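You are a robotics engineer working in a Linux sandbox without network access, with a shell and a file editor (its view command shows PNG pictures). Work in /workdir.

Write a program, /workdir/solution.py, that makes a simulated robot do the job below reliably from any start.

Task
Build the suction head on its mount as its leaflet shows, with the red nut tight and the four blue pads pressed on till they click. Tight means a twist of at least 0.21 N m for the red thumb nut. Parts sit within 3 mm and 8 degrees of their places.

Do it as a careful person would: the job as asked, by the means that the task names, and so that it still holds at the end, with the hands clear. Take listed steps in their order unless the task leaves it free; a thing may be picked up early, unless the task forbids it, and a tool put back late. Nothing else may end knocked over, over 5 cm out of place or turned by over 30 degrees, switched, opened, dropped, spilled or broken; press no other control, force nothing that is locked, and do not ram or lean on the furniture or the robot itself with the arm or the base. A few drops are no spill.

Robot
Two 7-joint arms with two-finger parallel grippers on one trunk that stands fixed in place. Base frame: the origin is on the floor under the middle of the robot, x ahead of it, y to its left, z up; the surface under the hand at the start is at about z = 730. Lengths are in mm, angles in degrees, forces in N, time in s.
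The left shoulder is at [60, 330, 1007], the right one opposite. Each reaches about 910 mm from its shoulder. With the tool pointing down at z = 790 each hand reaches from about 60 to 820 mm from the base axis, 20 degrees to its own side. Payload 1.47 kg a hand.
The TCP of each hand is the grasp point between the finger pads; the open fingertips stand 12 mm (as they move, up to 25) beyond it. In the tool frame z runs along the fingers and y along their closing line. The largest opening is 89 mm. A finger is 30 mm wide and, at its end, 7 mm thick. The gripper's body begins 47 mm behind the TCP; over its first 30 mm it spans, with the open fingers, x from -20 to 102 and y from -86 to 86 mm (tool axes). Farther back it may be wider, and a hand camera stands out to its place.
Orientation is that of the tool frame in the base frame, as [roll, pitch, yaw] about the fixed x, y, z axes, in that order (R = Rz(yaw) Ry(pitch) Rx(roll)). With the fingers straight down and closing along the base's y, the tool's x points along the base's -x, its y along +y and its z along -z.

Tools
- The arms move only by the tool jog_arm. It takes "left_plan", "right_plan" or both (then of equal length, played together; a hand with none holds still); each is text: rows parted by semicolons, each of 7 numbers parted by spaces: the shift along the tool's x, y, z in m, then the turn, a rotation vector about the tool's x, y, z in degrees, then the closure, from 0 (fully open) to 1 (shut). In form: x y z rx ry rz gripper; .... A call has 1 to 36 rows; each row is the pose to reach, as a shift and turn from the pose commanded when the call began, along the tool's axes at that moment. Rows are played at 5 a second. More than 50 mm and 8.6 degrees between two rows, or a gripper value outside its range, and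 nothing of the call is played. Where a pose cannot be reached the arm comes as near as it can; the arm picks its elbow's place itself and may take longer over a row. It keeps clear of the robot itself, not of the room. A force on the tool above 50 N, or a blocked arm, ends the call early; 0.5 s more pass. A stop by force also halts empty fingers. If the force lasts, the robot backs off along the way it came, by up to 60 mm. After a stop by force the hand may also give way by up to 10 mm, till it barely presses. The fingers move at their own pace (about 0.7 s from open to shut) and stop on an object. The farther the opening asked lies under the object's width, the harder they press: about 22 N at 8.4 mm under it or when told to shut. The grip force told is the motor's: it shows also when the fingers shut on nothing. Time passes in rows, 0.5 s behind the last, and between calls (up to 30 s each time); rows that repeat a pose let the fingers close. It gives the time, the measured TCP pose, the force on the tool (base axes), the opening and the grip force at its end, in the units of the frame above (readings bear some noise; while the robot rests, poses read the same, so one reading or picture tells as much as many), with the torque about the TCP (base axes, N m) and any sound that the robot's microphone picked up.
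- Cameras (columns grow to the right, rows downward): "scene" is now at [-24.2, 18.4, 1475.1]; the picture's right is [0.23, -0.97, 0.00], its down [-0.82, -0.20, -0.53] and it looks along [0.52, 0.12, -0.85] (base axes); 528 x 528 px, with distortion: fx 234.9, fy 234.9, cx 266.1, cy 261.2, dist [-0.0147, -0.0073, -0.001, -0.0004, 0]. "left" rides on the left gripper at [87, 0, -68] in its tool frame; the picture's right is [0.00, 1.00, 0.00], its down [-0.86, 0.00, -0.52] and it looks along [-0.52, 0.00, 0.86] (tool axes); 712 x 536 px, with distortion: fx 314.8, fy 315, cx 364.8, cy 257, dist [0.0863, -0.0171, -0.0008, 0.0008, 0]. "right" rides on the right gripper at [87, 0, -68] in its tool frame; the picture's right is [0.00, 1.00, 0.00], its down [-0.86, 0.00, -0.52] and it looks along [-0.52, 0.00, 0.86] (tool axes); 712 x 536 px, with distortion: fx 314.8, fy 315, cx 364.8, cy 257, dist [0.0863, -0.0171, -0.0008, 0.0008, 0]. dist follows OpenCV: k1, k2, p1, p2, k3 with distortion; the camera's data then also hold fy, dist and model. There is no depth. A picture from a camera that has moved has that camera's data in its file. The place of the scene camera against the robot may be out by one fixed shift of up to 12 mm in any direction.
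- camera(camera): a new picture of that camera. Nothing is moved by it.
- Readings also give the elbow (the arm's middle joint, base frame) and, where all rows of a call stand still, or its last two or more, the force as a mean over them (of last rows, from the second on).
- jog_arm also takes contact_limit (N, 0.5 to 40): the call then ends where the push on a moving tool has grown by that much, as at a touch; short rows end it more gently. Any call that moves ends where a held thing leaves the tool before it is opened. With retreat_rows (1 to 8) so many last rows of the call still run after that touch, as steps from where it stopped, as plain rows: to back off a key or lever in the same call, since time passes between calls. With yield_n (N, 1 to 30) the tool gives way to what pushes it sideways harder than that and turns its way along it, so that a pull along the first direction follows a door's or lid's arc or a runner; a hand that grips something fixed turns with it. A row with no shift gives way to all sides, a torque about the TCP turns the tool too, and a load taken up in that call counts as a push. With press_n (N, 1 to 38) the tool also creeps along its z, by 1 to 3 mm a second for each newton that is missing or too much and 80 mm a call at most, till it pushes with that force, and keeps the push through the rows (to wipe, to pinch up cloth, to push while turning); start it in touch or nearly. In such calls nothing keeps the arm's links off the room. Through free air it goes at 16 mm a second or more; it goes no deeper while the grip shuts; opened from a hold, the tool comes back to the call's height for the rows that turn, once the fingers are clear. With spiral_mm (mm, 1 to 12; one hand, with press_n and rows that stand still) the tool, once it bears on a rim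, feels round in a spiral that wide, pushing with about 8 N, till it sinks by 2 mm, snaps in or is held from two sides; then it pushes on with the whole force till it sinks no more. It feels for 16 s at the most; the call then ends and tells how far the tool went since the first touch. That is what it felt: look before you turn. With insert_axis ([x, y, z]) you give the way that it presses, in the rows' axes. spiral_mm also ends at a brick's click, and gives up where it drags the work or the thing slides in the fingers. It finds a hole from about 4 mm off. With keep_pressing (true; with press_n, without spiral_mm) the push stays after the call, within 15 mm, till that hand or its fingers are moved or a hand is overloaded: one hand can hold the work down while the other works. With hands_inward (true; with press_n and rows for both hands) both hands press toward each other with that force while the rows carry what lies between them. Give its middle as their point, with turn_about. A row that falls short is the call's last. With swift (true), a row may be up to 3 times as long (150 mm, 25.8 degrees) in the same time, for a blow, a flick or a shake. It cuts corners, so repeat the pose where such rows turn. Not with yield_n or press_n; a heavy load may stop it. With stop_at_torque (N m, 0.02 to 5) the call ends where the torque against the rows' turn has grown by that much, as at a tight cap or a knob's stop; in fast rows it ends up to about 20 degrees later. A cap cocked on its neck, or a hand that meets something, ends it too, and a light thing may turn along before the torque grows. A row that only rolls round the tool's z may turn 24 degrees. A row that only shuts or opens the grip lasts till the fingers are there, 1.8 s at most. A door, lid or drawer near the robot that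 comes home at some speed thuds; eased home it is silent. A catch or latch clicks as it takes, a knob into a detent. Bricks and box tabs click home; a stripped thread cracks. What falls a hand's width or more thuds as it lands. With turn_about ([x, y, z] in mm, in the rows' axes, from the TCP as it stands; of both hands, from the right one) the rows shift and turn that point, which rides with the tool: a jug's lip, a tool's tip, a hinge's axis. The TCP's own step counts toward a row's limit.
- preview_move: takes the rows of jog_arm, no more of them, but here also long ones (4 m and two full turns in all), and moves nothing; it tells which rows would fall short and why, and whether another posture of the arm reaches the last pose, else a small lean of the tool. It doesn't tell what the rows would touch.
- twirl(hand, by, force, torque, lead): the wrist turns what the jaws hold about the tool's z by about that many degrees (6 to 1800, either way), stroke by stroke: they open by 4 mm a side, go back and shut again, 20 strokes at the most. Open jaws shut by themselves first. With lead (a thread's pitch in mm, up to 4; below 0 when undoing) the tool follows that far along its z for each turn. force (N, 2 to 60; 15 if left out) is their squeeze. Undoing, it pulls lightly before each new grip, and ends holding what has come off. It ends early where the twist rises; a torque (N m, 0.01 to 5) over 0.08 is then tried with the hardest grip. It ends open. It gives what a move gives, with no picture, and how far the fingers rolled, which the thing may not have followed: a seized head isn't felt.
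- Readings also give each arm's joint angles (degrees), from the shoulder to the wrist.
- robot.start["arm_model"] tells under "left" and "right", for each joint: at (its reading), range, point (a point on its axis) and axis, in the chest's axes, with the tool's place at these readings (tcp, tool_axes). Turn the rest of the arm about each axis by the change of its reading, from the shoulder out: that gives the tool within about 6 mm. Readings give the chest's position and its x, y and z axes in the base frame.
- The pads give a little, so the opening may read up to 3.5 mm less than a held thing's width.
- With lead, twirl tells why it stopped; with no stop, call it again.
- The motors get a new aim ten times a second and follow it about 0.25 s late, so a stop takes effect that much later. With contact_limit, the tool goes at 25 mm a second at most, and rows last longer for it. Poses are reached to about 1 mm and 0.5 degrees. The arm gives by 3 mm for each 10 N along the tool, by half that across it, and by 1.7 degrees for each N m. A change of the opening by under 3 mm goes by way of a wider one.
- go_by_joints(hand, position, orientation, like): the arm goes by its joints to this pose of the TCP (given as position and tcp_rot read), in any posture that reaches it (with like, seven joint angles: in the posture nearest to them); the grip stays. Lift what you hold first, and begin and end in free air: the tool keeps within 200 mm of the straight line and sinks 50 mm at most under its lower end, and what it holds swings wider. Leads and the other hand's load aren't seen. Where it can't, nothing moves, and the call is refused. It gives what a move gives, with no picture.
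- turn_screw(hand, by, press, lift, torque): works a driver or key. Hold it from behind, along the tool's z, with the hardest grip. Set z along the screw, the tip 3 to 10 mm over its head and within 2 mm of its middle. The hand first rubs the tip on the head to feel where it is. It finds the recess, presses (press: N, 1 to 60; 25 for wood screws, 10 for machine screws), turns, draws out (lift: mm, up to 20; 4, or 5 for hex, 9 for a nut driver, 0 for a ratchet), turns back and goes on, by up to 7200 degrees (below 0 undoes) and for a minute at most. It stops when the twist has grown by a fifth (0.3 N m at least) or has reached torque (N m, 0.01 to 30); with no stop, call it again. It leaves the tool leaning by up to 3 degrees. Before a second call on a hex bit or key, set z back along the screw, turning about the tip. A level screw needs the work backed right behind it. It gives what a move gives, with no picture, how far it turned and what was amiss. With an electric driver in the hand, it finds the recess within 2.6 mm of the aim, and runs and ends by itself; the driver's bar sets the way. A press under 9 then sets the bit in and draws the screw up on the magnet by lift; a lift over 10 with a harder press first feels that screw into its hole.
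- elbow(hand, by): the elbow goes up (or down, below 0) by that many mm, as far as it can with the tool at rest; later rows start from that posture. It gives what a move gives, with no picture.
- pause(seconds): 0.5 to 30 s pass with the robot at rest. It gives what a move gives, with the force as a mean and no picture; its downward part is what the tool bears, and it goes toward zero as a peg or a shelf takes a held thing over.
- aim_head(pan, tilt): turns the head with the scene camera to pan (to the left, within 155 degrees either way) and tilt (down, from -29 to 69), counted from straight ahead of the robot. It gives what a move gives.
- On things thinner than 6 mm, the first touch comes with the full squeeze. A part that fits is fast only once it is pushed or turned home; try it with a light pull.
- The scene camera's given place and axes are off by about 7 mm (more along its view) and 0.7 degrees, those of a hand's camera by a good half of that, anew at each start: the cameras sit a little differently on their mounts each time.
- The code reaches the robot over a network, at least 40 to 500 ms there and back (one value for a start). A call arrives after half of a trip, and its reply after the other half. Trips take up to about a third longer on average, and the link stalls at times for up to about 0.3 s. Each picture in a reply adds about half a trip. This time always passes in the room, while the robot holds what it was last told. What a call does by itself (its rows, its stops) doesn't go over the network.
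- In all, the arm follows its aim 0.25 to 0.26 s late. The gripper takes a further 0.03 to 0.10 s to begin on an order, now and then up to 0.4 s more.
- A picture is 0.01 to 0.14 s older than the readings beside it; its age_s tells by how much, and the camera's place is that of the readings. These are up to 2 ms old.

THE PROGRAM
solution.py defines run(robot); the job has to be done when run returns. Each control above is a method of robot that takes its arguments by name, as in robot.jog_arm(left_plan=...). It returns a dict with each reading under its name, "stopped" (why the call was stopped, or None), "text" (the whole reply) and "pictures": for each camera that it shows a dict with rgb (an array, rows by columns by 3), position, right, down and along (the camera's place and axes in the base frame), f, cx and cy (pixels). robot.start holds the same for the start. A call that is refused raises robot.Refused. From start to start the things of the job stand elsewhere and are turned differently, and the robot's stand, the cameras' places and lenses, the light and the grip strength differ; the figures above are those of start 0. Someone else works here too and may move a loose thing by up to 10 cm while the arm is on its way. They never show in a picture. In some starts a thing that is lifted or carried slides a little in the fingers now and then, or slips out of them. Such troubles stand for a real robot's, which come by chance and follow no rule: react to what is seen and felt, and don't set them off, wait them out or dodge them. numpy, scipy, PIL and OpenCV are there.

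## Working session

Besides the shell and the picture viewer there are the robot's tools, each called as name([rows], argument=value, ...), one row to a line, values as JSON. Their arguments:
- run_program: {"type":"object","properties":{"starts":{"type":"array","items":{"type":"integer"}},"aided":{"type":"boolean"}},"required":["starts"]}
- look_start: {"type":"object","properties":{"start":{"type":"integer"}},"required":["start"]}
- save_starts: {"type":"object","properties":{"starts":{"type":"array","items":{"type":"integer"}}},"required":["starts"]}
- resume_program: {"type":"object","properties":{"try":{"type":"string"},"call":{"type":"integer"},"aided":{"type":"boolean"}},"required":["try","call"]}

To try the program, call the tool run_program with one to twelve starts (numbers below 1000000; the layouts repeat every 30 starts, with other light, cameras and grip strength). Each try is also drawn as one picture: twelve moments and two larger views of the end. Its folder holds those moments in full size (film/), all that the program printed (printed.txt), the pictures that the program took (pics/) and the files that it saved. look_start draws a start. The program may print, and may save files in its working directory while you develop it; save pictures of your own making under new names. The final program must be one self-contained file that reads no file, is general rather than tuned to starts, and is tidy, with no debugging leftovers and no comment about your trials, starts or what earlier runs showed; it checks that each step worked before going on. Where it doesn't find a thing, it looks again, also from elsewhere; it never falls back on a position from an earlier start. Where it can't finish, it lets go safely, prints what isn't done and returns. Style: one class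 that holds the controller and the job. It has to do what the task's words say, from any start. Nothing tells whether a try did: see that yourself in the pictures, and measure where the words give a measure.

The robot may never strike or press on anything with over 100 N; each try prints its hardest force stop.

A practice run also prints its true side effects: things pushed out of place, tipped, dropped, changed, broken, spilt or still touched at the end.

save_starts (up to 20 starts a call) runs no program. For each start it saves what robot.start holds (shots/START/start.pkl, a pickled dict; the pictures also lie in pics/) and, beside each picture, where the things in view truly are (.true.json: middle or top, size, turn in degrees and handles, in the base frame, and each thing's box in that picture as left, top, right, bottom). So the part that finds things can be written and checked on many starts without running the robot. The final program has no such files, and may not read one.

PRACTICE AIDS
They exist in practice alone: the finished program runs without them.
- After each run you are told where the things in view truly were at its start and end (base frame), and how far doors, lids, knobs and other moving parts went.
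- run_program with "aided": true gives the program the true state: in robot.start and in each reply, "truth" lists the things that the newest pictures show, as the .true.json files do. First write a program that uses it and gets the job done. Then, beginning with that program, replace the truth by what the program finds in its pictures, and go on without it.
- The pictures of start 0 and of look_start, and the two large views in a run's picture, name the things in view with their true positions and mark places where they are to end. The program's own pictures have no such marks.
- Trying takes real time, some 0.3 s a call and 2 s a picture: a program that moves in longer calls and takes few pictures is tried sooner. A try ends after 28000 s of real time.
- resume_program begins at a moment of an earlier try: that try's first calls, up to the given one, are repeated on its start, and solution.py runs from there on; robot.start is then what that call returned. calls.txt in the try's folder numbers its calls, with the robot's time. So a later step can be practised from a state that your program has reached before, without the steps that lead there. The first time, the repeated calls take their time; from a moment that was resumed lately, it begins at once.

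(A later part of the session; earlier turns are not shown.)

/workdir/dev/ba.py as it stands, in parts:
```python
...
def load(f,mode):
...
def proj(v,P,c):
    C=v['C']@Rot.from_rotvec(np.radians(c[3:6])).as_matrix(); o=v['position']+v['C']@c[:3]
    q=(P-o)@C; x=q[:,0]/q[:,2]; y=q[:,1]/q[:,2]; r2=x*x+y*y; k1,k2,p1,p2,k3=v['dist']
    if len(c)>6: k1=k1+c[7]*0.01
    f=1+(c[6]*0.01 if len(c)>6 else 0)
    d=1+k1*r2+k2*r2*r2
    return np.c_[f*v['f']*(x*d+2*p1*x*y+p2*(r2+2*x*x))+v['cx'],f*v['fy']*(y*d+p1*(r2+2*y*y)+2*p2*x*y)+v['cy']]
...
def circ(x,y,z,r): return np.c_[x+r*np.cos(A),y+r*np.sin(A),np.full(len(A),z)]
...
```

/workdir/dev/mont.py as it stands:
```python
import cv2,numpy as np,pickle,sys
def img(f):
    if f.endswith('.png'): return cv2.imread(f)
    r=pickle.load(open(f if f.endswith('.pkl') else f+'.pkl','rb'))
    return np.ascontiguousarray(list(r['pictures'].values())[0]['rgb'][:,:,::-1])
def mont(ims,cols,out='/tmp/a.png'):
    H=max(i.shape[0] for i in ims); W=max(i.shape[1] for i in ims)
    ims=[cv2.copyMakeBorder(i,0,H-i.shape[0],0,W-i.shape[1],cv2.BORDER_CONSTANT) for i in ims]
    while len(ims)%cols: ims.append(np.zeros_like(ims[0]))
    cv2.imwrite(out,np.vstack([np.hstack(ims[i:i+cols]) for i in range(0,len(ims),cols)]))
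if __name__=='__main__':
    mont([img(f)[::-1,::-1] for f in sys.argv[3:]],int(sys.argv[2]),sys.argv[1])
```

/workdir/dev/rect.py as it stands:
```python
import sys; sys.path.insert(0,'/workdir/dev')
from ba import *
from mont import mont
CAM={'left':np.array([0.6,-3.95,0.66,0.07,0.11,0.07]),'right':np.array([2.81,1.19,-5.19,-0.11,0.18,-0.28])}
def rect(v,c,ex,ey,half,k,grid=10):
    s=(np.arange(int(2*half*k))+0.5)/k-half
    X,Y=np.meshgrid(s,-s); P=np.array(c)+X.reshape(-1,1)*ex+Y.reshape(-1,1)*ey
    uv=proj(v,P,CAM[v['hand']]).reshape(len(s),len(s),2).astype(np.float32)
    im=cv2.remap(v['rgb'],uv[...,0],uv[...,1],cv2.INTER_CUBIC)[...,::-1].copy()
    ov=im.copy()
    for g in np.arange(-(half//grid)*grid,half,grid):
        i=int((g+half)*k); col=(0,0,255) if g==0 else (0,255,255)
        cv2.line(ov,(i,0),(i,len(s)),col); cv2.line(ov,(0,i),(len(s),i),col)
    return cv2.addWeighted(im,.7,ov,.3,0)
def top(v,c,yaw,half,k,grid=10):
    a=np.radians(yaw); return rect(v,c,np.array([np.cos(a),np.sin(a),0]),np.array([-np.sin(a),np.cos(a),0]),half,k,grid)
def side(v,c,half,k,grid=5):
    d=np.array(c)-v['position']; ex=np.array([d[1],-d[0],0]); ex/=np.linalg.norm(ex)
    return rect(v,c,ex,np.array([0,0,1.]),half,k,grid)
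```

View /tmp/a.png

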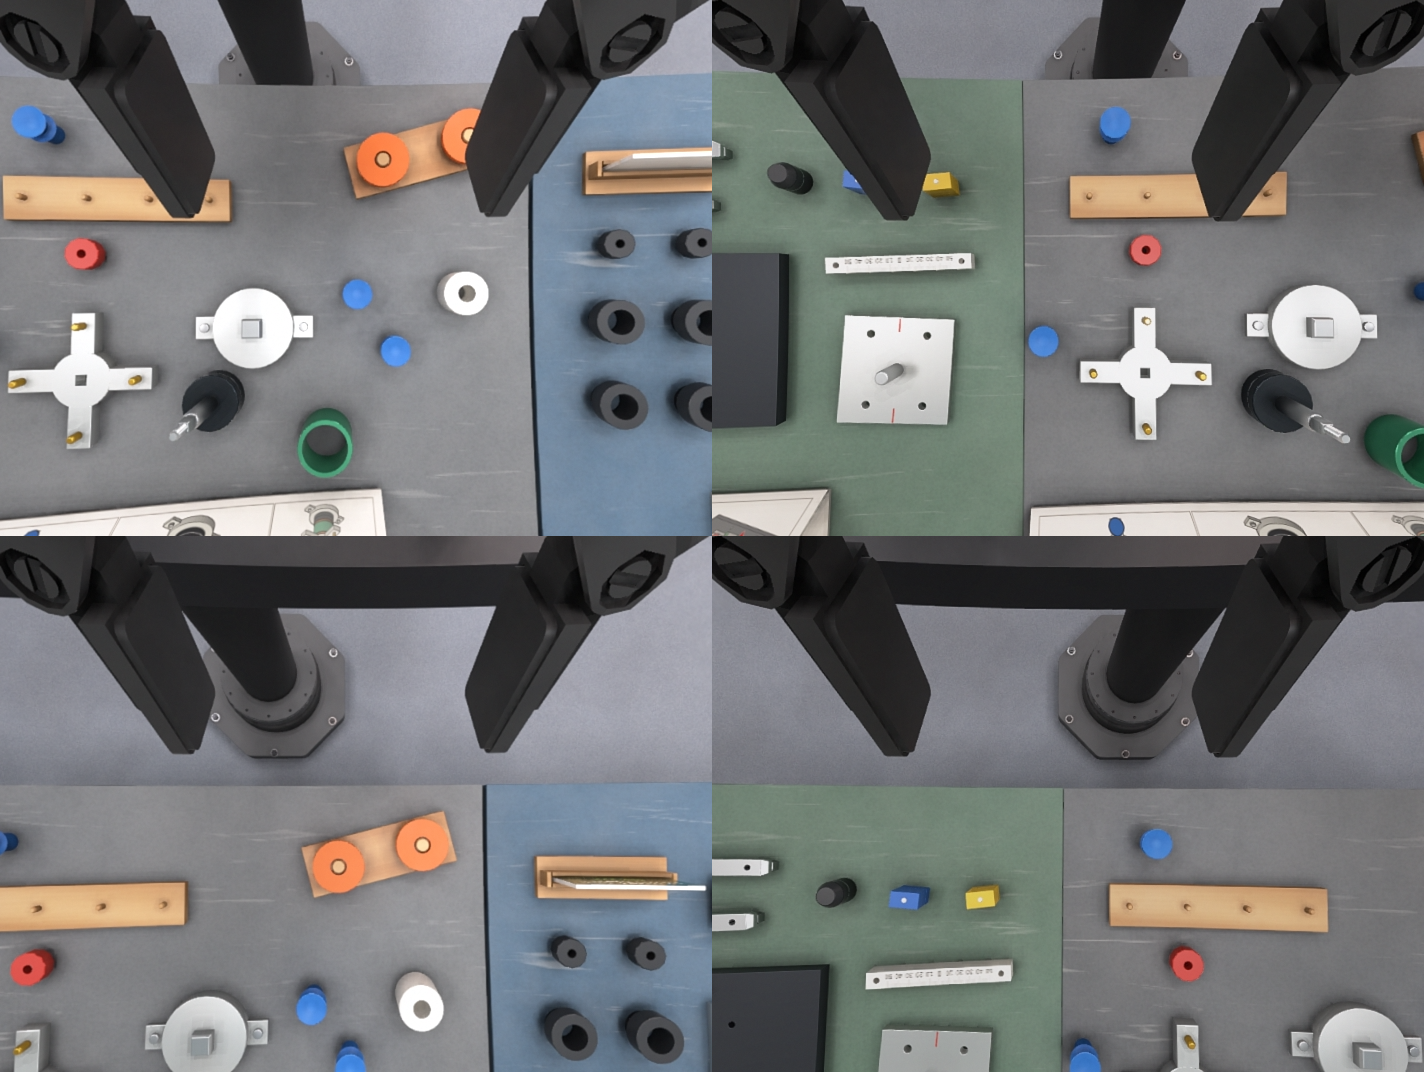

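View /tmp/b.png

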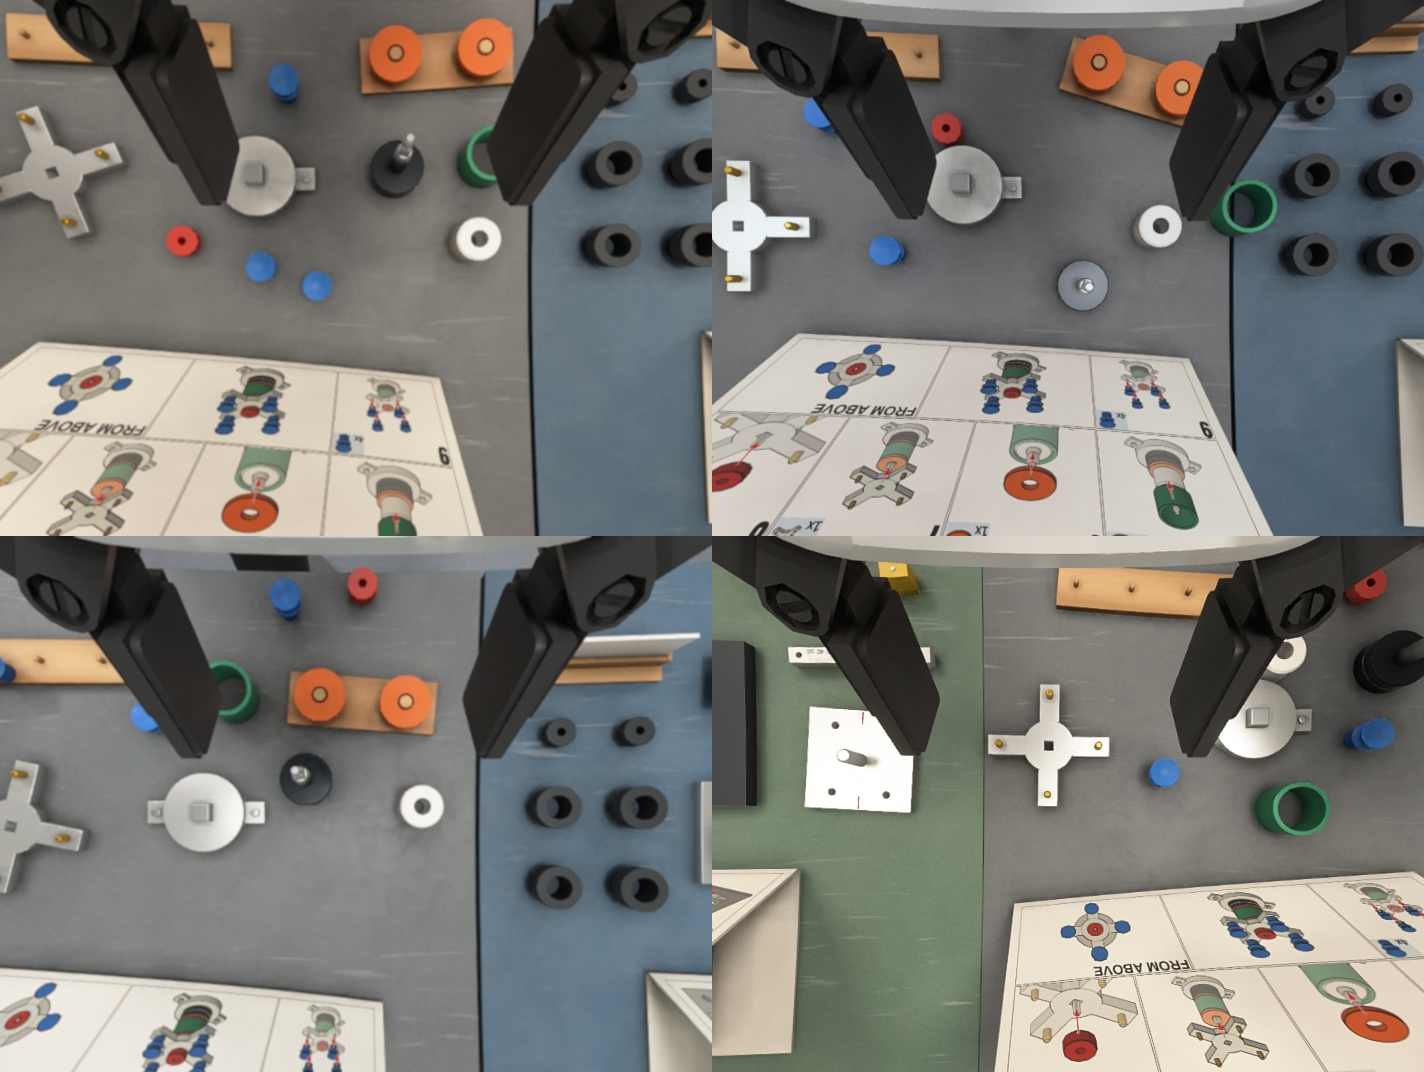

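```bash
cd /workdir; python3 - <<'E'
import pickle,json,glob,numpy as np
from scipy.spatial.transform import Rotation as Rot
np.set_printoptions(precision=2,suppress=True,linewidth=160)
for s in (30,31,32,33):
    for n in ('l0','l1','r0','r1'):
        r=pickle.load(open(f'runs/013_start{s}/{n}.pkl','rb')); h=list(r['pictures'])[0]; p=r['pictures'][h]; L=r['last']
        R=Rot.from_euler('xyz',L[h+'_tcp_rot'],degrees=True).as_matrix(); C=np.array([p['right'],p['down'],p['along']]).T
        print(s,n,R.T@(np.array(p['position'])-L[h+'_position']),Rot.from_matrix(R.T@C).as_euler('xyz',degrees=True),p['f'],p['cx'],p['cy'],p['dist'],p['age_s'])
print(p.keys(), p['position'], p['right'], r.keys())
O=[]
for i in range(30):
    s=pickle.load(open(f'shots/{i}/start.pkl','rb'))
    for h in ('left','right'):
        p=s['pictures'][h];R=Rot.from_euler('xyz',s[h+'_tcp_rot'],degrees=True).as_matrix(); C=np.array([p['right'],p['down'],p['along']]).T
        O.append(np.r_[R.T@(np.array(p['position'])-s[h+'_position']),Rot.from_matrix(R.T@C).as_euler('xyz',degrees=True),p['f'],p['cx'],p['cy']])
O=np.array(O); print(O.mean(0),O.std(0))
# spacing
K=('coupling','orange seal','white filter','sleeve','cross','red thumb','suction pad')
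for i in range(30):
    T={}
    for c in ('scene','left','right'):
        for t in json.load(open(f'shots/{i}/pics/000_{c}.true.json'))['things']: T[(t['name'],tuple(t['centre']))]=t
    T=list(T.values()); P=[t for t in T if any(k in t['name'] for k in K)]
    g=[]
    for a in P:
        for b in T:
            if a is b or 'board' in b['name'] or 'leaflet' in b['name'] or 'cross' in a['name'] or 'cross' in b['name']: continue
            g.append((round(np.hypot(*(np.array(a['centre'])-b['centre'])[:2])-a['size'][0]/2-min(b['size'][:2])/2),a['name'].split()[-1],b['name'].split()[-1],b in P))
    print(i,len(P),sorted(x[:3] for x in g if x[3])[0],sorted(x[:3] for x in g if not x[3])[:1])
print({t['name']:t['size'] for t in T})
E
```

```text
30 l0 [ 87.05  -0.08 -67.36] [-31.06   0.06  90.01] 314.8 364.8 257.0 [ 0.09 -0.02 -0.    0.    0.  ] 0.031
30 l1 [ 87.06  -0.09 -67.07] [-31.11   0.03  90.  ] 314.8 364.8 257.0 [ 0.09 -0.02 -0.    0.    0.  ] 0.05
30 r0 [ 85.83  -0.02 -67.23] [-31.07  -0.03  90.03] 314.8 364.8 257.0 [ 0.09 -0.02 -0.    0.    0.  ] 0.027
30 r1 [ 85.5    0.09 -67.2 ] [-31.13   0.01  90.07] 314.8 364.8 257.0 [ 0.09 -0.02 -0.    0.    0.  ] 0.036
31 l0 [ 87.33   0.28 -67.18] [-31.17   0.02  89.92] 314.8 364.8 257.0 [ 0.09 -0.02 -0.    0.    0.  ] 0.036
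31 l1 [ 87.11   0.51 -67.2 ] [-31.17  -0.01  89.84] 314.8 364.8 257.0 [ 0.09 -0.02 -0.    0.    0.  ] 0.052
31 r0 [ 86.01  -0.02 -67.47] [-31.17   0.02  89.92] 314.8 364.8 257.0 [ 0.09 -0.02 -0.    0.    0.  ] 0.054
31 r1 [ 85.94  -0.02 -67.74] [-31.15   0.03  89.91] 314.8 364.8 257.0 [ 0.09 -0.02 -0.    0.    0.  ] 0.036
32 l0 [ 87.06  -0.   -67.07] [-31.09   0.    89.96] 314.8 364.8 257.0 [ 0.09 -0.02 -0.    0.    0.  ] 0.048
32 l1 [ 87.42  -0.2  -67.09] [-31.08  -0.01  89.96] 314.8 364.8 257.0 [ 0.09 -0.02 -0.    0.    0.  ] 0.034
32 r0 [ 85.74  -0.13 -67.36] [-31.11   0.02  89.96] 314.8 364.8 257.0 [ 0.09 -0.02 -0.    0.    0.  ] 0.042
32 r1 [ 85.54  -0.34 -67.6 ] [-31.04   0.    89.91] 314.8 364.8 257.0 [ 0.09 -0.02 -0.    0.    0.  ] 0.052
33 l0 [ 86.     0.12 -67.87] [-31.14   0.01  89.94] 314.8 364.8 257.0 [ 0.09 -0.02 -0.    0.    0.  ] 0.036
33 l1 [ 85.28   0.17 -68.26] [-31.14   0.03  89.95] 314.8 364.8 257.0 [ 0.09 -0.02 -0.    0.    0.  ] 0.033
33 r0 [ 89.87  -0.21 -64.83] [-31.1   -0.01  89.95] 314.8 364.8 257.0 [ 0.09 -0.02 -0.    0.    0.  ] 0.022
33 r1 [ 89.89  -0.42 -65.04] [-31.12   0.1   89.92] 314.8 364.8 257.0 [ 0.09 -0.02 -0.    0.    0.  ] 0.026
dict_keys(['position', 'right', 'down', 'along', 'f', 'cx', 'cy', 'fy', 'dist', 'model', 'age_s', 'rgb']) [ 603.5 -184.2 1083.8] [ 0.   -1.   -0.01] dict_keys(['stopped', 'text', 'taken', 'truth', 'pictures', 'last'])
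[ 86.57  -0.02 -67.21 -31.15  -0.01  89.98 314.8  364.8  257.  ] [0.53 0.48 0.42 0.05 0.05 0.06 0.   0.   0.  ]
0 11 (29, 'nut', 'pad') [(115, 'pad', 'ring')]
1 11 (29, 'coupling', 'pad') [(167, 'seal', 'nut')]
2 11 (31, 'pad', 'pad') [(76, 'sleeve', 'ring')]
3 11 (34, 'filter', 'pad') [(46, 'sleeve', 'ring')]
4 11 (36, 'seal', 'seal') [(155, 'seal', 'sign')]
5 11 (36, 'seal', 'seal') [(145, 'pad', 'bar')]
6 11 (24, 'pad', 'seal') [(141, 'seal', 'foot')]
7 11 (36, 'seal', 'seal') [(29, 'sleeve', 'ring')]
8 11 (36, 'seal', 'seal') [(56, 'pad', 'sensor')]
9 11 (33, 'coupling', 'seal') [(122, 'seal', 'nut')]
10 11 (36, 'seal', 'seal') [(96, 'nut', 'ring')]
11 11 (28, 'filter', 'pad') [(182, 'seal', 'nut')]
12 11 (36, 'seal', 'seal') [(105, 'pad', 'sensor')]
13 11 (36, 'seal', 'seal') [(202, 'seal', 'sign')]
14 11 (36, 'seal', 'seal') [(96, 'seal', 'nut')]
15 11 (36, 'seal', 'seal') [(143, 'seal', 'nut')]
16 11 (26, 'seal', 'sleeve') [(133, 'seal', 'nut')]
17 11 (36, 'seal', 'seal') [(81, 'pad', 'sensor')]
18 11 (25, 'nut', 'sleeve') [(68, 'filter', 'nut')]
19 11 (36, 'seal', 'seal') [(108, 'sleeve', 'ring')]
20 11 (36, 'seal', 'seal') [(82, 'sleeve', 'ring')]
21 11 (36, 'seal', 'seal') [(69, 'filter', 'ring')]
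22 11 (34, 'nut', 'sleeve') [(98, 'seal', 'ring')]
23 11 (33, 'pad', 'seal') [(57, 'sleeve', 'ring')]
24 11 (28, 'pad', 'pad') [(62, 'nut', 'ring')]
25 11 (32, 'filter', 'pad') [(178, 'pad', 'sensor')]
26 11 (36, 'seal', 'seal') [(122, 'seal', 'nut')]
27 11 (30, 'coupling', 'sleeve') [(87, 'pad', 'sensor')]
28 11 (32, 'pad', 'pad') [(125, 'seal', 'nut')]
29 11 (24, 'filter', 'sleeve') [(91, 'filter', 'ring')]
{'black coupling': [56.0, 56.0, 86.0], 'orange seal': [54.0, 54.0, 5.0], 'white filter': [44.0, 44.0, 30.0], 'green filter sleeve': [54.0, 54.0, 30.0], 'silver cross': [134.0, 134.0, 22.0], 'red thumb nut': [32.0, 32.0, 15.0], 'blue suction pad': [30.0, 30.0, 27.0], 'black thumb nut': [30.0, 30.0, 15.0], 'black holder ring': [44.0, 44.0, 21.0], 'dock sign': [110.0, 4.0, 42.0], 'sign foot': [128.0, 44.0, 18.0]}
```

```bash
cd /workdir; ls runs/013_start33/pics; cat runs/013_start33/pics/003_right.json; echo; python3 - <<'E'
import pickle,json,glob,numpy as np
from scipy.spatial.transform import Rotation as Rot
np.set_printoptions(precision=2,suppress=True,linewidth=200)
for s in range(30,42):
    o=[]
    for n in ('l0','l1','r0','r1'):
        r=pickle.load(open(f'runs/013_start{s}/{n}.pkl','rb')); h=list(r['pictures'])[0]; p=r['pictures'][h]; L=r['last']
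        C=np.array([p['right'],p['down'],p['along']]).T; R=C@Rot.from_euler('xyz',[-31.13,0,90],degrees=True).as_matrix().T
        o.append(R.T@(np.array(p['position'])-L[h+'_position'])-[86.6,0,-67.3])
    print(s,*o)
print(repr(p['right']),r['taken'],r['text'][:1500])
for h in ('left','right'):
  for i in range(8):
        r=pickle.load(open(f'runs/006_start0/{h}{i}.pkl','rb')); p=r['pictures'][h]; L=r['last']
        C=np.array([p['right'],p['down'],p['along']]).T; R=C@Rot.from_euler('xyz',[-31.13,0,90],degrees=True).as_matrix().T
        print(h,i,R.T@(np.array(p['position'])-L[h+'_position'])-[86.6,0,-67.3],(np.array(p['position'])-L[h+'_position'])-R@[86.6,0,-67.3],L[h+'_tcp_rot'])
E
```

```text
000_left.json
000_left.png
000_right.json
000_right.png
000_scene.json
000_scene.png
003_left.json
003_left.png
004_right.json
004_right.png
006_left.json
006_left.png
007_right.json
007_right.png

30 [ 0.53 -0.04  0.05] [ 0.48 -0.05  0.26] [-0.7  -0.09  0.16] [-1.1 -0.   0.1]
31 [0.68 0.43 0.06] [0.46 0.74 0.05] [-0.63  0.13 -0.23] [-0.68  0.15 -0.48]
32 [0.5  0.06 0.28] [ 0.87 -0.14  0.28] [-0.83 -0.04 -0.03] [-0.96 -0.21 -0.17]
33 [-0.62  0.21 -0.59] [-1.33  0.27 -0.97] [ 3.3  -0.14  2.51] [ 3.31 -0.18  2.27]
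34 [-0.65 -0.53 -0.35] [-0.54 -0.12 -0.41] [0.14 0.24 0.11] [-0.2   0.81  0.25]
35 [-0.6  -0.1  -0.78] [-1.14 -0.18 -0.97] [ 0.   -0.04  0.3 ] [-0.38 -0.3   0.18]
36 [-0.41  0.37 -0.67] [-0.76  0.61 -0.55] [-0.24 -0.77 -0.05] [ 0.03 -0.61 -0.23]
37 [ 0.56 -0.    0.03] [ 0.47  0.41 -0.37] [-0.69 -0.45 -0.06] [-0.78 -0.55 -0.69]
38 [ 0.44 -0.19  0.6 ] [ 0.54 -0.11  0.22] [-1.22  0.46 -0.19] [-0.6   0.11  0.09]
39 [-0.75 -0.57 -0.69] [-1.03 -0.52 -0.51] [0.11 0.05 0.63] [-0.15 -0.25  0.48]
40 [ 0.41 -0.24 -0.02] [ 0.52 -0.44  0.07] [-0.49  0.29 -0.19] [-0.23  0.27 -0.27]
41 [ 0.04  0.85 -0.03] [0.26 0.83 0.15] [-0.44 -0.63  0.42] [-1.1  -0.22  0.39]
array([-0., -1.,  0.])  taken
left 0 [-0.62  0.39 -0.33] [ 0.56 -0.48  0.33] [179.9, 0.0, 106.6]
left 1 [-0.2   0.72 -0.18] [ 0.57 -0.51  0.09] [-179.9, -20.0, 66.4]
left 2 [-0.02  0.77 -0.12] [ 0.26 -0.72  0.12] [179.8, -0.2, 21.6]
left 3 [ 0.51  0.45 -0.13] [ 0.2  -0.56  0.33] [179.9, -24.7, -23.6]
left 4 [0.91 0.41 0.02] [ 0.6  -0.72  0.36] [-179.9, -24.9, -23.6]
left 5 [ 0.6  -0.07 -0.16] [ 0.28 -0.53  0.15] [-179.9, -0.2, -68.5]
left 6 [ 0.33 -0.69 -0.49] [ 0.59 -0.37  0.59] [-179.8, -25.2, -113.5]
left 7 [-0.02 -0.83 -0.3 ] [ 0.32 -0.77  0.28] [179.9, 15.0, -153.5]
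right 0 [0.01 0.43 0.35] [ 0.01  0.43 -0.36] [-179.9, 0.1, 177.5]
right 1 [ 0.23 -0.08  0.38] [-0.31  0.17 -0.29] [179.9, -20.0, 137.4]
right 2 [ 0.59 -0.05  0.2 ] [-0.07  0.58 -0.2 ] [-180.0, -0.3, 92.3]
right 3 [-0.34 -0.11  0.19] [-0.23 -0.09 -0.31] [179.9, -24.9, 47.3]
right 4 [-0.13 -0.35  0.38] [-0.22  0.26 -0.4 ] [179.9, -24.8, 47.3]
right 5 [-0.3  -0.55  0.48] [-0.32  0.54 -0.47] [-179.9, -0.1, 2.3]
right 6 [-0.94 -0.02 -0.29] [-0.7   0.68 -0.12] [-179.8, -25.3, -43.0]
right 7 [0.08 0.1  0.29] [-0.09 -0.03 -0.3 ] [180.0, 14.9, -82.8]cat: runs/013_start33/pics/003_right.json: No such file or directory
```

```bash
cd /workdir; cat runs/013_start33/pics/000_right.json; echo; cat shots/3/pics/000_right.json; echo; cat runs/013_start33/pics/004_right.json; echo;  cat runs/013_start33/pics/000_left.json; echo; cat shots/3/pics/000_left.json; python3 - <<'E'
import pickle,numpy as np
np.set_printoptions(precision=6)
r=pickle.load(open('/workdir/runs/013_start33/r0.pkl','rb')); p=r['pictures']['right']; print({k:v for k,v in p.items() if k!='rgb'}); print(r['last'])
s=pickle.load(open('/workdir/shots/3/start.pkl','rb')); print(s['arm_model']['right'])
E
```

```text
{"position": [373.2, -6.6, 1127.6], "right": [0.0002, 1.0, -0.002], "down": [0.8551, 0.0009, 0.5186], "along": [0.5186, -0.0018, -0.8551], "f": 314.8, "cx": 364.8, "cy": 257.0, "fy": 315.0, "dist": [0.0863, -0.0171, -0.0008, 0.0008, 0], "model": "radial", "age_s": 0.034}
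{"position": [375.6, -6.1, 1091.9], "right": [-0.0, 1.0, 0.0009], "down": [0.856, -0.0005, 0.5169], "along": [0.5169, 0.0008, -0.856], "f": 314.8, "cx": 364.8, "cy": 257.0, "fy": 315.0, "dist": [0.0863, -0.0171, -0.0008, 0.0008, 0], "model": "radial", "age_s": 0.021}
{"position": [425.2, -219.0, 1081.5], "right": [0.0017, -1.0, 0.0048], "down": [-1.0, -0.0017, 0.0053], "along": [-0.0053, -0.0048, -1.0], "f": 314.8, "cx": 364.8, "cy": 257.0, "fy": 315.0, "dist": [0.0863, -0.0171, -0.0008, 0.0008, 0], "model": "radial", "age_s": 0.022}
{"position": [309.3, 404.5, 1117.8], "right": [-0.0006, 1.0, -0.0012], "down": [0.8561, 0.0011, 0.5168], "along": [0.5168, -0.0007, -0.8561], "f": 314.8, "cx": 364.8, "cy": 257.0, "fy": 315.0, "dist": [0.0863, -0.0171, -0.0008, 0.0008, 0], "model": "radial", "age_s": 0.014}
{"position": [415.7, 388.4, 1122.2], "right": [0.0001, 1.0, 0.0009], "down": [0.8559, -0.0006, 0.5171], "along": [0.5171, 0.0008, -0.8559], "f": 314.8, "cx": 364.8, "cy": 257.0, "fy": 315.0, "dist": [0.0863, -0.0171, -0.0008, 0.0008, 0], "model": "radial", "age_s": 0.023}{'position': array([ 425.2, -219. , 1081.5]), 'right': array([ 0.0017, -1.    ,  0.0048]), 'down': array([-1.    , -0.0017,  0.0053]), 'along': array([-0.0053, -0.0048, -1.    ]), 'f': 314.8, 'cx': 364.8, 'cy': 257.0, 'fy': 315.0, 'dist': array([ 0.0863, -0.0171, -0.0008,  0.0008,  0.    ]), 'model': 'radial', 'age_s': 0.022}
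{'stopped': None, 'text': "t: 5.6\nleft_position: [379.0, 220.9, 980.2]\nleft_tcp_rot: [-179.9, -31.2, 0.2]\nleft_contact_force: [-0.4, 1.1, -0.7]\nleft_mean force: [0.07, -0.22, -0.16]\nleft_wrist_torque: [-0.03, 0.01, 0.02]\nleft_grip_width: 88.7\nleft_grasp_force: 0.0\nleft_joint angles: [15.9, -50.3, 8.9, 165.5, -8.9, 36.0, 29.4]\nleft_elbow: [-125.7, 370.5, 1230.7]\nright_position: [381.2, -219.7, 979.8]\nright_tcp_rot: [179.7, -30.8, 0.2]\nright_contact_force: [0.8, -0.8, 1.0]\nright_mean force: [-0.31, -0.37, -0.16]\nright_wrist_torque: [0.0, 0.02, -0.01]\nright_grip_width: 88.8\nright_grasp_force: 0.1\nright_joint angles: [-5.5, -55.4, 31.7, 164.1, 24.5, 38.5, 5.1]\nright_elbow: [-153.0, -280.3, 1207.8]\nleft joints allow a turn about the tool's z of: [240.0, -200.0]\nright joints allow a turn about the tool's z of: [200.0, -240.0]\nchest position: [-0.1, -0.1, 1007.0]\nchest axes: [[1.0, 0.0, 0.0], [0.0, 1.0, 0.0], [0.0, 0.0, 1.0]]\nhead pan, tilt: [11.4, 59.1]", 't': 5.6, 'left_position': [379.0, 220.9, 980.2], 'left_tcp_rot': [-179.9, -31.2, 0.2], 'left_contact_force': [-0.4, 1.1, -0.7], 'left_mean force': [0.07, -0.22, -0.16], 'left_wrist_torque': [-0.03, 0.01, 0.02], 'left_grip_width': 88.7, 'left_grasp_force': 0.0, 'left_joint angles': [15.9, -50.3, 8.9, 165.5, -8.9, 36.0, 29.4], 'left_elbow': [-125.7, 370.5, 1230.7], 'right_position': [381.2, -219.7, 979.8], 'right_tcp_rot': [179.7, -30.8, 0.2], 'right_contact_force': [0.8, -0.8, 1.0], 'right_mean force': [-0.31, -0.37, -0.16], 'right_wrist_torque': [0.0, 0.02, -0.01], 'right_grip_width': 88.8, 'right_grasp_force': 0.1, 'right_joint angles': [-5.5, -55.4, 31.7, 164.1, 24.5, 38.5, 5.1], 'right_elbow': [-153.0, -280.3, 1207.8], "left joints allow a turn about the tool's z of": [240.0, -200.0], "right joints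 allow a turn about the tool's z of": [200.0, -240.0], 'chest position': [-0.1, -0.1, 1007.0], 'chest axes': [[1.0, 0.0, 0.0], [0.0, 1.0, 0.0], [0.0, 0.0, 1.0]], 'head pan, tilt': [11.4, 59.1], 'truth': [{'name': 'black coupling', 'centre': [520.0, 250.0, 773.0], 'size': [56.0, 56.0, 86.0], 'yaw': 73.0, 'tilt': 0, 'foot_top_z': [730.0, 816.0]}, {'name': 'orange seal', 'centre': [371.0, 211.0, 748.0], 'size': [54.0, 54.0, 5.0], 'yaw': -85.0, 'tilt': 0, 'foot_top_z': [746.0, 751.0]}, {'name': 'orange seal', 'centre': [379.0, 121.0, 748.0], 'size': [54.0, 54.0, 5.0], 'yaw': -85.0, 'tilt': 0, 'foot_top_z': [746.0, 751.0]}, {'name': 'white filter', 'centre': [569.0, 61.0, 745.0], 'size': [44.0, 44.0, 30.0], 'yaw': 93.0, 'tilt': 0, 'foot_top_z': [730.0, 760.0]}, {'name': 'green filter sleeve', 'centre': [458.0, 357.0, 745.0], 'size': [54.0, 54.0, 30.0], 'yaw': -34.0, 'tilt': 0, 'foot_top_z': [730.0, 760.0]}, {'name': 'silver cross', 'centre': [493.0, -138.0, 741.0], 'size': [134.0, 134.0, 22.0], 'yaw': -86.0, 'tilt': 0, 'foot_top_z': [730.0, 752.0]}, {'name': 'red thumb nut', 'centre': [454.0, -17.0, 737.0], 'size': [32.0, 32.0, 15.0], 'yaw': 20.0, 'tilt': 0, 'foot_top_z': [730.0, 745.0]}, {'name': 'blue suction pad', 'centre': [346.0, 338.0, 743.0], 'size': [30.0, 30.0, 27.0], 'yaw': 50.0, 'tilt': 0, 'foot_top_z': [730.0, 757.0]}, {'name': 'blue suction pad', 'centre': [283.0, 119.0, 743.0], 'size': [30.0, 30.0, 27.0], 'yaw': 143.0, 'tilt': 0, 'foot_top_z': [730.0, 757.0]}, {'name': 'blue suction pad', 'centre': [285.0, -137.0, 743.0], 'size': [30.0, 30.0, 27.0], 'yaw': 159.0, 'tilt': 0, 'foot_top_z': [730.0, 757.0]}, {'name': 'blue suction pad', 'centre': [591.0, 129.0, 743.0], 'size': [30.0, 30.0, 27.0], 'yaw': 153.0, 'tilt': 0, 'foot_top_z': [730.0, 757.0]}, {'name': 'yellow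 limit sensor', 'centre': [350.0, -300.0, 743.0], 'size': [28.0, 16.0, 26.0], 'yaw': -84.0, 'tilt': 0, 'foot_top_z': [730.0, 756.0]}, {'name': 'seal board', 'centre': [375.0, 166.0, 741.0], 'size': [160.0, 56.0, 22.0], 'yaw': -85.0, 'tilt': 0, 'foot_top_z': [730.0, 752.0]}, {'name': 'white scale bar', 'centre': [430.0, -342.0, 737.0], 'size': [144.0, 16.0, 14.0], 'yaw': -88.0, 'tilt': 0, 'foot_top_z': [730.0, 744.0]}, {'name': 'blue limit sensor', 'centre': [350.0, -374.0, 743.0], 'size': [28.0, 16.0, 26.0], 'yaw': -96.0, 'tilt': 0, 'foot_top_z': [730.0, 756.0]}, {'name': 'pad board', 'centre': [360.0, -57.0, 737.0], 'size': [220.0, 44.0, 15.0], 'yaw': -90.0, 'tilt': 0, 'foot_top_z': [730.0, 745.0]}]}
{'at': [27.46, 7.61, 12.19, 98.4, -1.67, 74.16, -140.0], 'range': [[-175.0, 175.0], [-116.0, 118.0], [-175.0, 175.0], [-3.0, 181.0], [-175.0, 175.0], [-95.0, 178.0], [-175.0, 175.0]], 'point': [[60.0, -330.0, 0.0], [60.0, -330.0, 0.0], [94.4, -312.1, 290.4], [134.5, -278.8, 283.6], [404.5, -55.1, 264.7], [404.5, -55.1, 264.7], [462.7, -6.3, 167.7]], 'axis': [[0.0, 0.0, 1.0], [-0.4611, 0.8874, 0.0], [0.1175, 0.0611, 0.9912], [-0.6364, 0.7708, 0.028], [0.737, 0.6184, -0.2729], [-0.6428, 0.766, -0.0001], [0.0, -0.0001, -1.0]], 'slides': [False, False, False, False, False, False, False], 'tcp': [462.7, -6.3, 17.9], 'tool_axes': [[-1.0, 0.0, 0.0], [0.0, 1.0, 0.0], [0.0, -0.0001, -1.0]]}
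```

```bash
cd /workdir; cat > dev/layouts.py <<'E'
import json,numpy as np
K={'coupling':'black coupling','seal':'orange seal','filter':'white filter','sleeve':'green filter sleeve','cross':'silver cross','nut':'red thumb nut','pad':'blue suction pad'}
def layout(i):
    T={}
    for c in ('scene','left','right'):
        for t in json.load(open(f'/workdir/shots/{i%30}/pics/000_{c}.true.json'))['things']: T[(t['name'],tuple(t['centre']))]=t
    T=list(T.values()); off=None
    ref={'yellow limit sensor':(350,-250),'dock sign':(335,540),'white scale bar':(430,-292)}
    for t in T:
        if t['name'] in ref: off=np.array(t['centre'][:2])-ref[t['name']]
    if off is None:
        off=min((np.array(t['centre'][:2]) for t in T if t['name']=='black thumb nut'),key=lambda p:p[1])-(410,502)
    parts=[(k,np.array(t['centre']),t['yaw'],t['tilt']) for k,n in K.items() for t in T if t['name']==n]
    return np.array([495,128])+off,parts,T
if __name__=='__main__':
    SH={'l':np.array([60,330]),'r':np.array([60,-330])}
    for i in range(30):
        M,P,T=layout(i)
        d={h:round(np.linalg.norm(M-s)) for h,s in SH.items()}
        nip=max(min(np.linalg.norm(M+o-s) for s in SH.values()) for o in np.array([[55,0],[0,55],[-55,0],[0,-55]]))
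        ok=[h for h in SH if d[h]<690]
        rel=[(k,round(min(np.linalg.norm(c[:2]-SH[h]) for h in ok)),round(min(np.linalg.norm(c[:2]-s) for s in SH.values()))) for k,c,_,_ in P if min(np.linalg.norm(c[:2]-SH[h]) for h in ok)>690]
        near=[(k,round(np.linalg.norm(c[:2]-M))) for k,c,_,_ in P if np.linalg.norm(c[:2]-M)<100]
        print(i,M,d,round(nip),'relay',rel,'near',near,[(k,t) for k,c,_,t in P if t>3])
E
python3 dev/layouts.py
```

```text
0 [495. 128.] {'l': 480, 'r': 632} 530 relay [] near [('sleeve', 93), ('nut', 97)] []
1 [495.  28.] {'l': 530, 'r': 563} 576 relay [] near [('filter', 98)] []
2 [495.  78.] {'l': 503, 'r': 596} 551 relay [] near [('pad', 97), ('pad', 97)] []
3 [495.  78.] {'l': 503, 'r': 596} 551 relay [] near [('filter', 76)] []
4 [595.  78.] {'l': 591, 'r': 673} 642 relay [('filter', 690, 690)] near [('pad', 95)] []
5 [645.  78.] {'l': 637, 'r': 713} 688 relay [('coupling', 720, 720), ('sleeve', 722, 722), ('cross', 760, 678), ('pad', 796, 614)] near [('coupling', 84)] []
6 [595. -22.] {'l': 640, 'r': 617} 666 relay [('nut', 712, 712)] near [('pad', 74)] []
7 [495.  78.] {'l': 503, 'r': 596} 551 relay [] near [('nut', 60)] []
8 [495. -72.] {'l': 592, 'r': 506} 554 relay [] near [('filter', 66)] []
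9 [595.  28.] {'l': 614, 'r': 644} 663 relay [] near [] []
10 [545. -22.] {'l': 599, 'r': 575} 622 relay [] near [('pad', 89), ('pad', 91)] []
11 [495.  28.] {'l': 530, 'r': 563} 576 relay [] near [('filter', 64)] []
12 [495. -22.] {'l': 560, 'r': 533} 579 relay [] near [('nut', 57)] []
13 [595.  28.] {'l': 614, 'r': 644} 663 relay [('pad', 703, 703), ('pad', 700, 700)] near [('filter', 83)] []
14 [595. 128.] {'l': 572, 'r': 704} 624 relay [] near [] []
15 [595. -72.] {'l': 669, 'r': 594} 644 relay [] near [('filter', 73)] []
16 [645.  78.] {'l': 637, 'r': 713} 688 relay [('cross', 707, 669), ('pad', 795, 618), ('pad', 703, 470)] near [] []
17 [495. -22.] {'l': 560, 'r': 533} 579 relay [] near [] []
18 [495. -72.] {'l': 592, 'r': 506} 554 relay [] near [] []
19 [545. -72.] {'l': 630, 'r': 549} 598 relay [] near [('pad', 86), ('pad', 60)] [('pad', 180)]
20 [495.  28.] {'l': 530, 'r': 563} 576 relay [] near [('pad', 71)] []
21 [545. -22.] {'l': 599, 'r': 575} 622 relay [] near [('sleeve', 92), ('nut', 76), ('pad', 97)] []
22 [495.  28.] {'l': 530, 'r': 563} 576 relay [] near [('coupling', 88), ('sleeve', 83), ('pad', 89)] []
23 [545. -22.] {'l': 599, 'r': 575} 622 relay [] near [('pad', 94), ('pad', 67)] []
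24 [495.  78.] {'l': 503, 'r': 596} 551 relay [] near [('pad', 95), ('pad', 77)] []
25 [595. -72.] {'l': 669, 'r': 594} 644 relay [] near [('filter', 99), ('sleeve', 94), ('nut', 75)] []
26 [545. -22.] {'l': 599, 'r': 575} 622 relay [] near [('coupling', 88), ('pad', 90)] []
27 [595.  28.] {'l': 614, 'r': 644} 663 relay [] near [('sleeve', 79)] []
28 [495. -72.] {'l': 592, 'r': 506} 554 relay [] near [('nut', 87)] []
29 [545. 128.] {'l': 525, 'r': 667} 577 relay [] near [('pad', 96), ('pad', 75)] []
```

```bash
cd /workdir; python3 dev/mont.py /tmp/a.png 2 runs/006_start0/x0 runs/006_start0/x1 runs/006_start0/x2 runs/006_start0/x3; python3 - <<'E'
import cv2,glob,numpy as np
f=sorted(glob.glob('/workdir/runs/013_start35/film/*'))
print(f); a=cv2.imread(f[-1]); print(a.shape)
cv2.imwrite('/tmp/b.png',np.hstack([cv2.imread(x) for x in f[-2:]]))
E
```

```text
['/workdir/runs/013_start35/film/00_0s.png', '/workdir/runs/013_start35/film/01_0s.png', '/workdir/runs/013_start35/film/02_0s.png', '/workdir/runs/013_start35/film/03_6s.png', '/workdir/runs/013_start35/film/04_6s.png', '/workdir/runs/013_start35/film/05_6s.png', '/workdir/runs/013_start35/film/06_6s.png', '/workdir/runs/013_start35/film/07_6s.png', '/workdir/runs/013_start35/film/08_6s.png', '/workdir/runs/013_start35/film/09_9s.png', '/workdir/runs/013_start35/film/10_9s.png', '/workdir/runs/013_start35/film/11_9s.png']
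(400, 640, 3)
```

View /workdir/runs/010_start0/film.png

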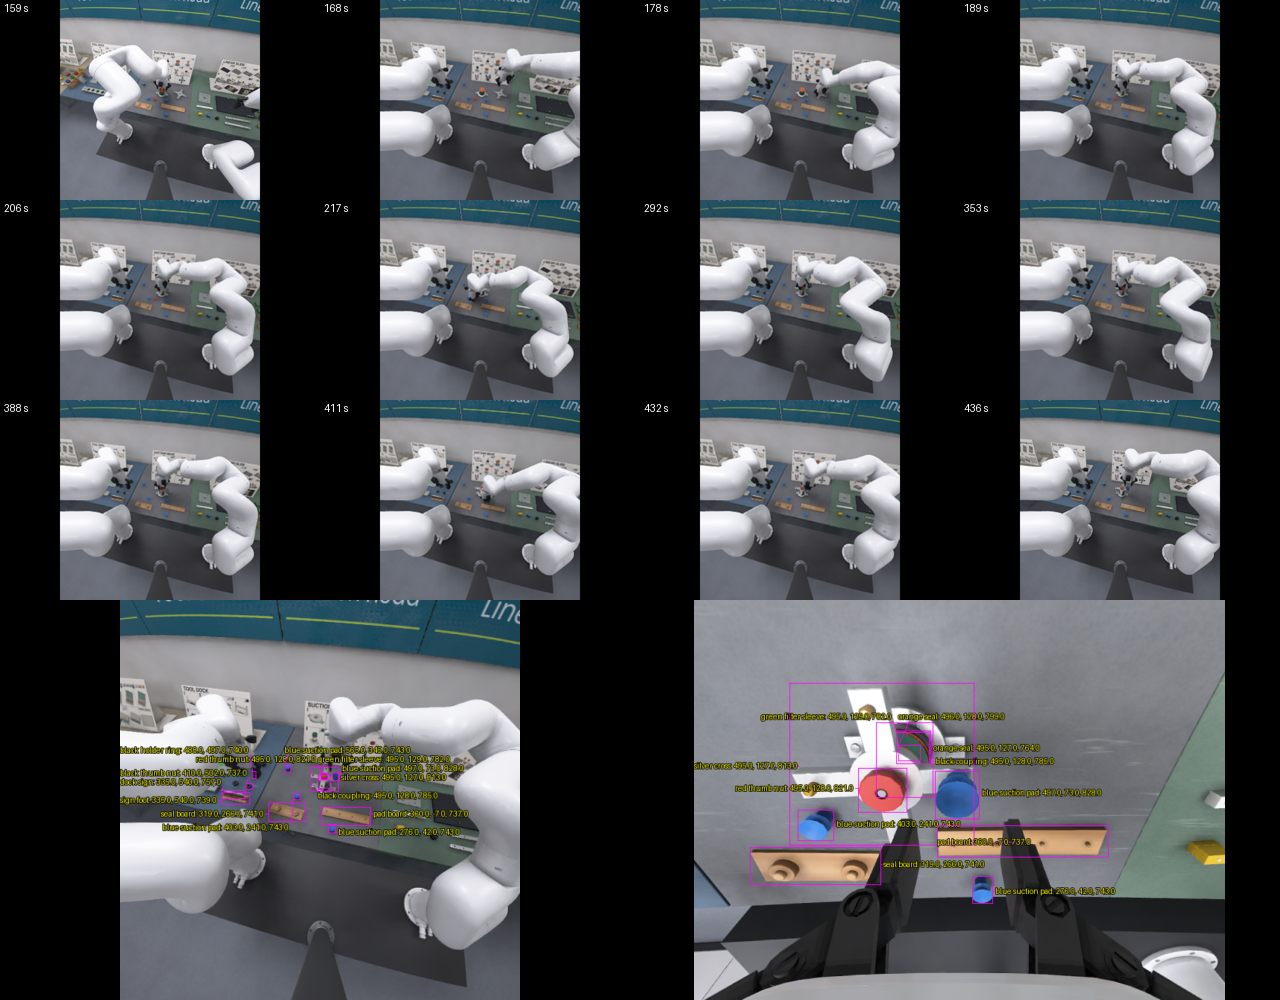

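```bash
cd /workdir; cat > /tmp/col.py <<'E'
import sys; sys.path.insert(0,'dev')
from ba import *
from layouts import layout
S={}
def hsv(im): return cv2.cvtColor(im.astype(np.float32)/255,cv2.COLOR_RGB2HSV)
def views():
    for s in range(30,42):
        for n in ('l0','l1','r0','r1'):
            yield s,load(f'runs/013_start{s}/{n}.pkl','raw')
    for s in range(30):
        st=pickle.load(open(f'shots/{s}/start.pkl','rb'))
        for h in ('left','right'):
            p=dict(st['pictures'][h]); p['C']=np.array([p['right'],p['down'],p['along']]).T; yield s,p
top={'pad':(757,6),'nut':(745,10),'seal':(751,18),'sleeve':(760,24.7),'filter':(760,15),'coupling':(749.6,19)}
for s,v in views():
    M,P,T=layout(s); im=cv2.GaussianBlur(v['rgb'].astype(np.float32),(0,0),0.7); H=hsv(im)
    def add(k,pts):
        q=(pts-v['position'])@v['C']
        if q[:,2].min()<50 or np.abs(q[:,:2]/q[:,2:]).max()>1.2: return
        uv=proj(v,pts,np.zeros(6)).round().astype(int)
        if uv.min()<3 or uv[:,0].max()>708 or uv[:,1].max()>290: return
        c=np.median(im[uv[:,1],uv[:,0]],0); x=hsv(c[None,None])[0,0]; x[0]=(x[0]+40)%360-40
        S.setdefault(k,[]).append(x)
    for k,c,yaw,tilt in P:
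        if k in top and k!='sleeve': add(k,circ(c[0],c[1],top[k][0]+(8 if k=='pad' and c[2]>748 else 0),top[k][1]))
        if k=='sleeve':
            pts=circ(c[0],c[1],750,24); q=(pts-v['position'])@v['C']
            if q[:,2].min()>50: 
                uv=proj(v,pts,np.zeros(6)).round().astype(int)
                if uv.min()>3 and uv[:,0].max()<708 and uv[:,1].max()<290:
                    x=H[uv[:,1],uv[:,0]]; x=x[x[:,1]>np.percentile(x[:,1],50)]; S.setdefault(k,[]).append(np.median(x,0))
    add('mount',circ(*M,742,28)); add('mat',circ(*M,730,80))
    add('bluemat',circ(M[0]+30,M[1]+420,730,70)); add('greenmat',circ(M[0]-100,M[1]-400,730,50))
    for t in T:
        if t['name']=='pad board': add('wood',circ(*t['centre'][:2],738,14))
        if t['name']=='blue limit sensor': add('bluesensor',circ(*t['centre'][:2],750,4))
        if t['name']=='yellow limit sensor': add('yellowsensor',circ(*t['centre'][:2],750,4))
for k,x in S.items():
    x=np.array(x); print(k,len(x),'H',np.percentile(x[:,0],[0,5,50,95,100]),'S',np.percentile(x[:,1],[0,5,50,95,100]),'V',np.percentile(x[:,2],[0,5,50,95,100]))
E
python3 /tmp/col.py
```

```text
coupling 46 H [ 62.07 181.62 207.39 217.42 219.59] S [0.   0.06 0.17 0.27 0.34] V [0.14 0.15 0.2  0.48 0.59]
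filter 52 H [ 15.65  21.43  57.27 234.5  283.25] S [0.   0.   0.02 0.1  0.11] V [0.52 0.79 0.97 1.   1.  ]
sleeve 48 H [141.82 144.19 150.52 156.78 161.82] S [0.39 0.43 0.54 0.63 0.7 ] V [0.18 0.24 0.31 0.58 0.81]
nut 55 H [-3.56 -0.17  3.34  5.    6.35] S [0.13 0.4  0.61 0.68 0.71] V [0.43 0.49 0.81 0.98 1.  ]
pad 177 H [211.42 212.71 214.06 216.05 222.08] S [0.33 0.58 0.66 0.71 0.74] V [0.61 0.66 0.84 0.97 0.98]
mount 70 H [ 10.36  22.76 149.74 221.19 275.11] S [0.   0.   0.03 0.11 0.14] V [0.61 0.73 0.9  1.   1.  ]
mat 46 H [  3.64  10.65 200.63 228.98 294.52] S [0.01 0.02 0.05 0.14 0.19] V [0.43 0.46 0.51 0.58 0.59]
bluemat 22 H [201.82 203.89 209.46 214.6  216.77] S [0.1  0.15 0.24 0.32 0.39] V [0.38 0.39 0.43 0.53 0.57]
seal 70 H [17.26 17.96 19.73 22.15 24.35] S [0.61 0.62 0.7  0.74 0.76] V [0.73 0.79 0.93 1.   1.  ]
wood 42 H [28.48 29.66 32.93 37.75 40.95] S [0.28 0.31 0.4  0.47 0.47] V [0.73 0.76 0.9  0.98 1.  ]
greenmat 28 H [ 71.55  80.3  112.78 141.6  153.31] S [0.1  0.13 0.16 0.21 0.22] V [0.39 0.41 0.52 0.57 0.59]
yellowsensor 12 H [41.88 43.68 46.93 51.35 53.3 ] S [0.58 0.59 0.65 0.78 0.82] V [0.74 0.8  0.95 1.   1.  ]
bluesensor 2 H [218.86 218.91 219.39 219.87 219.92] S [0.55 0.56 0.57 0.59 0.59] V [0.7  0.71 0.8  0.88 0.89]
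```

```bash
cd /workdir; ls runs/005_start0 runs/007_start0 runs/008_start0 runs/009_start0 | tr '\n' ' '; cat > /tmp/s.py <<'E'
import sys; sys.path.insert(0,'dev')
from rect import *
import glob
ims=[]
objs={'pad':(419,63,745),'pad2':(403,241,745),'nut':(414,182,740),'filter':(430,331,745),'coupling':(557,247,770),'mount':(495.1,128.1,740),'sleeve':(587,113,745)}
V=[load(f,'hyb') for f in sorted(glob.glob('runs/00[56]_start0/*.pkl'))]
for k,c in objs.items():
    best=[]
    for v in V:
        d=np.array(c)-v['position']; q=d@v['C']
        if q[2]<50: continue
        uv=proj(v,np.array([c],float),CAM[v['hand']])[0]
        if not(60<uv[0]<650 and 50<uv[1]<300): continue
        el=np.degrees(np.arctan2(-d[2],np.hypot(d[0],d[1]))); best.append((np.linalg.norm(d)*(1+el/40),el,np.linalg.norm(d),v['name']))
    print(k,[(round(b[1]),round(b[2]),b[3][5:]) for b in sorted(best)[:3]])
E
python3 /tmp/s.py
```

```text
runs/005_start0: c0.pkl c1.pkl c2.pkl c3.pkl c4.pkl calls.txt film film.png l0.pkl l1.pkl l2.pkl l3.pkl l4.pkl l5.pkl m0.pkl m1.pkl m2.pkl n0.pkl pics printed.txt s0.pkl s1.pkl solution.py x0.pkl x1.pkl  runs/007_start0: c_above.pkl c_done.pkl c_grip.pkl c_lift.pkl c_on.pkl c_over.pkl c_pre.pkl calls.txt film film.png pics printed.txt seal_above.pkl seal_done.pkl seal_lift.pkl seal_on.pkl seal_over.pkl solution.py  runs/008_start0: calls.txt film film.png filter_done.pkl filter_lift.pkl filter_over.pkl pics printed.txt seal_done.pkl seal_lift.pkl seal_over.pkl sleeve_done.pkl sleeve_lift.pkl sleeve_over.pkl solution.py  runs/009_start0: calls.txt film film.png n_above.pkl n_lift.pkl n_on.pkl n_over.pkl n_tw0.pkl n_tw1.pkl n_tw2.pkl pics printed.txt solution.py x_above.pkl x_done.pkl x_grip.pkl x_lift.pkl x_on.pkl x_over.pkl x_pre.pkl Traceback (most recent call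 last):
  File "/tmp/s.py", line 6, in <module>
    V=[load(f,'hyb') for f in sorted(glob.glob('runs/00[56]_start0/*.pkl'))]
       ~~~~^^^^^^^^^
  File "/workdir/dev/ba.py", line 8, in load
    p['R']=Rot.from_euler('xyz',st[h+'_tcp_rot'],degrees=True).as_matrix(); p['tcp']=np.array(st[h+'_position'])
                                ~~^^^^^^^^^^^^^^
KeyError: 'scene_tcp_rot'
```

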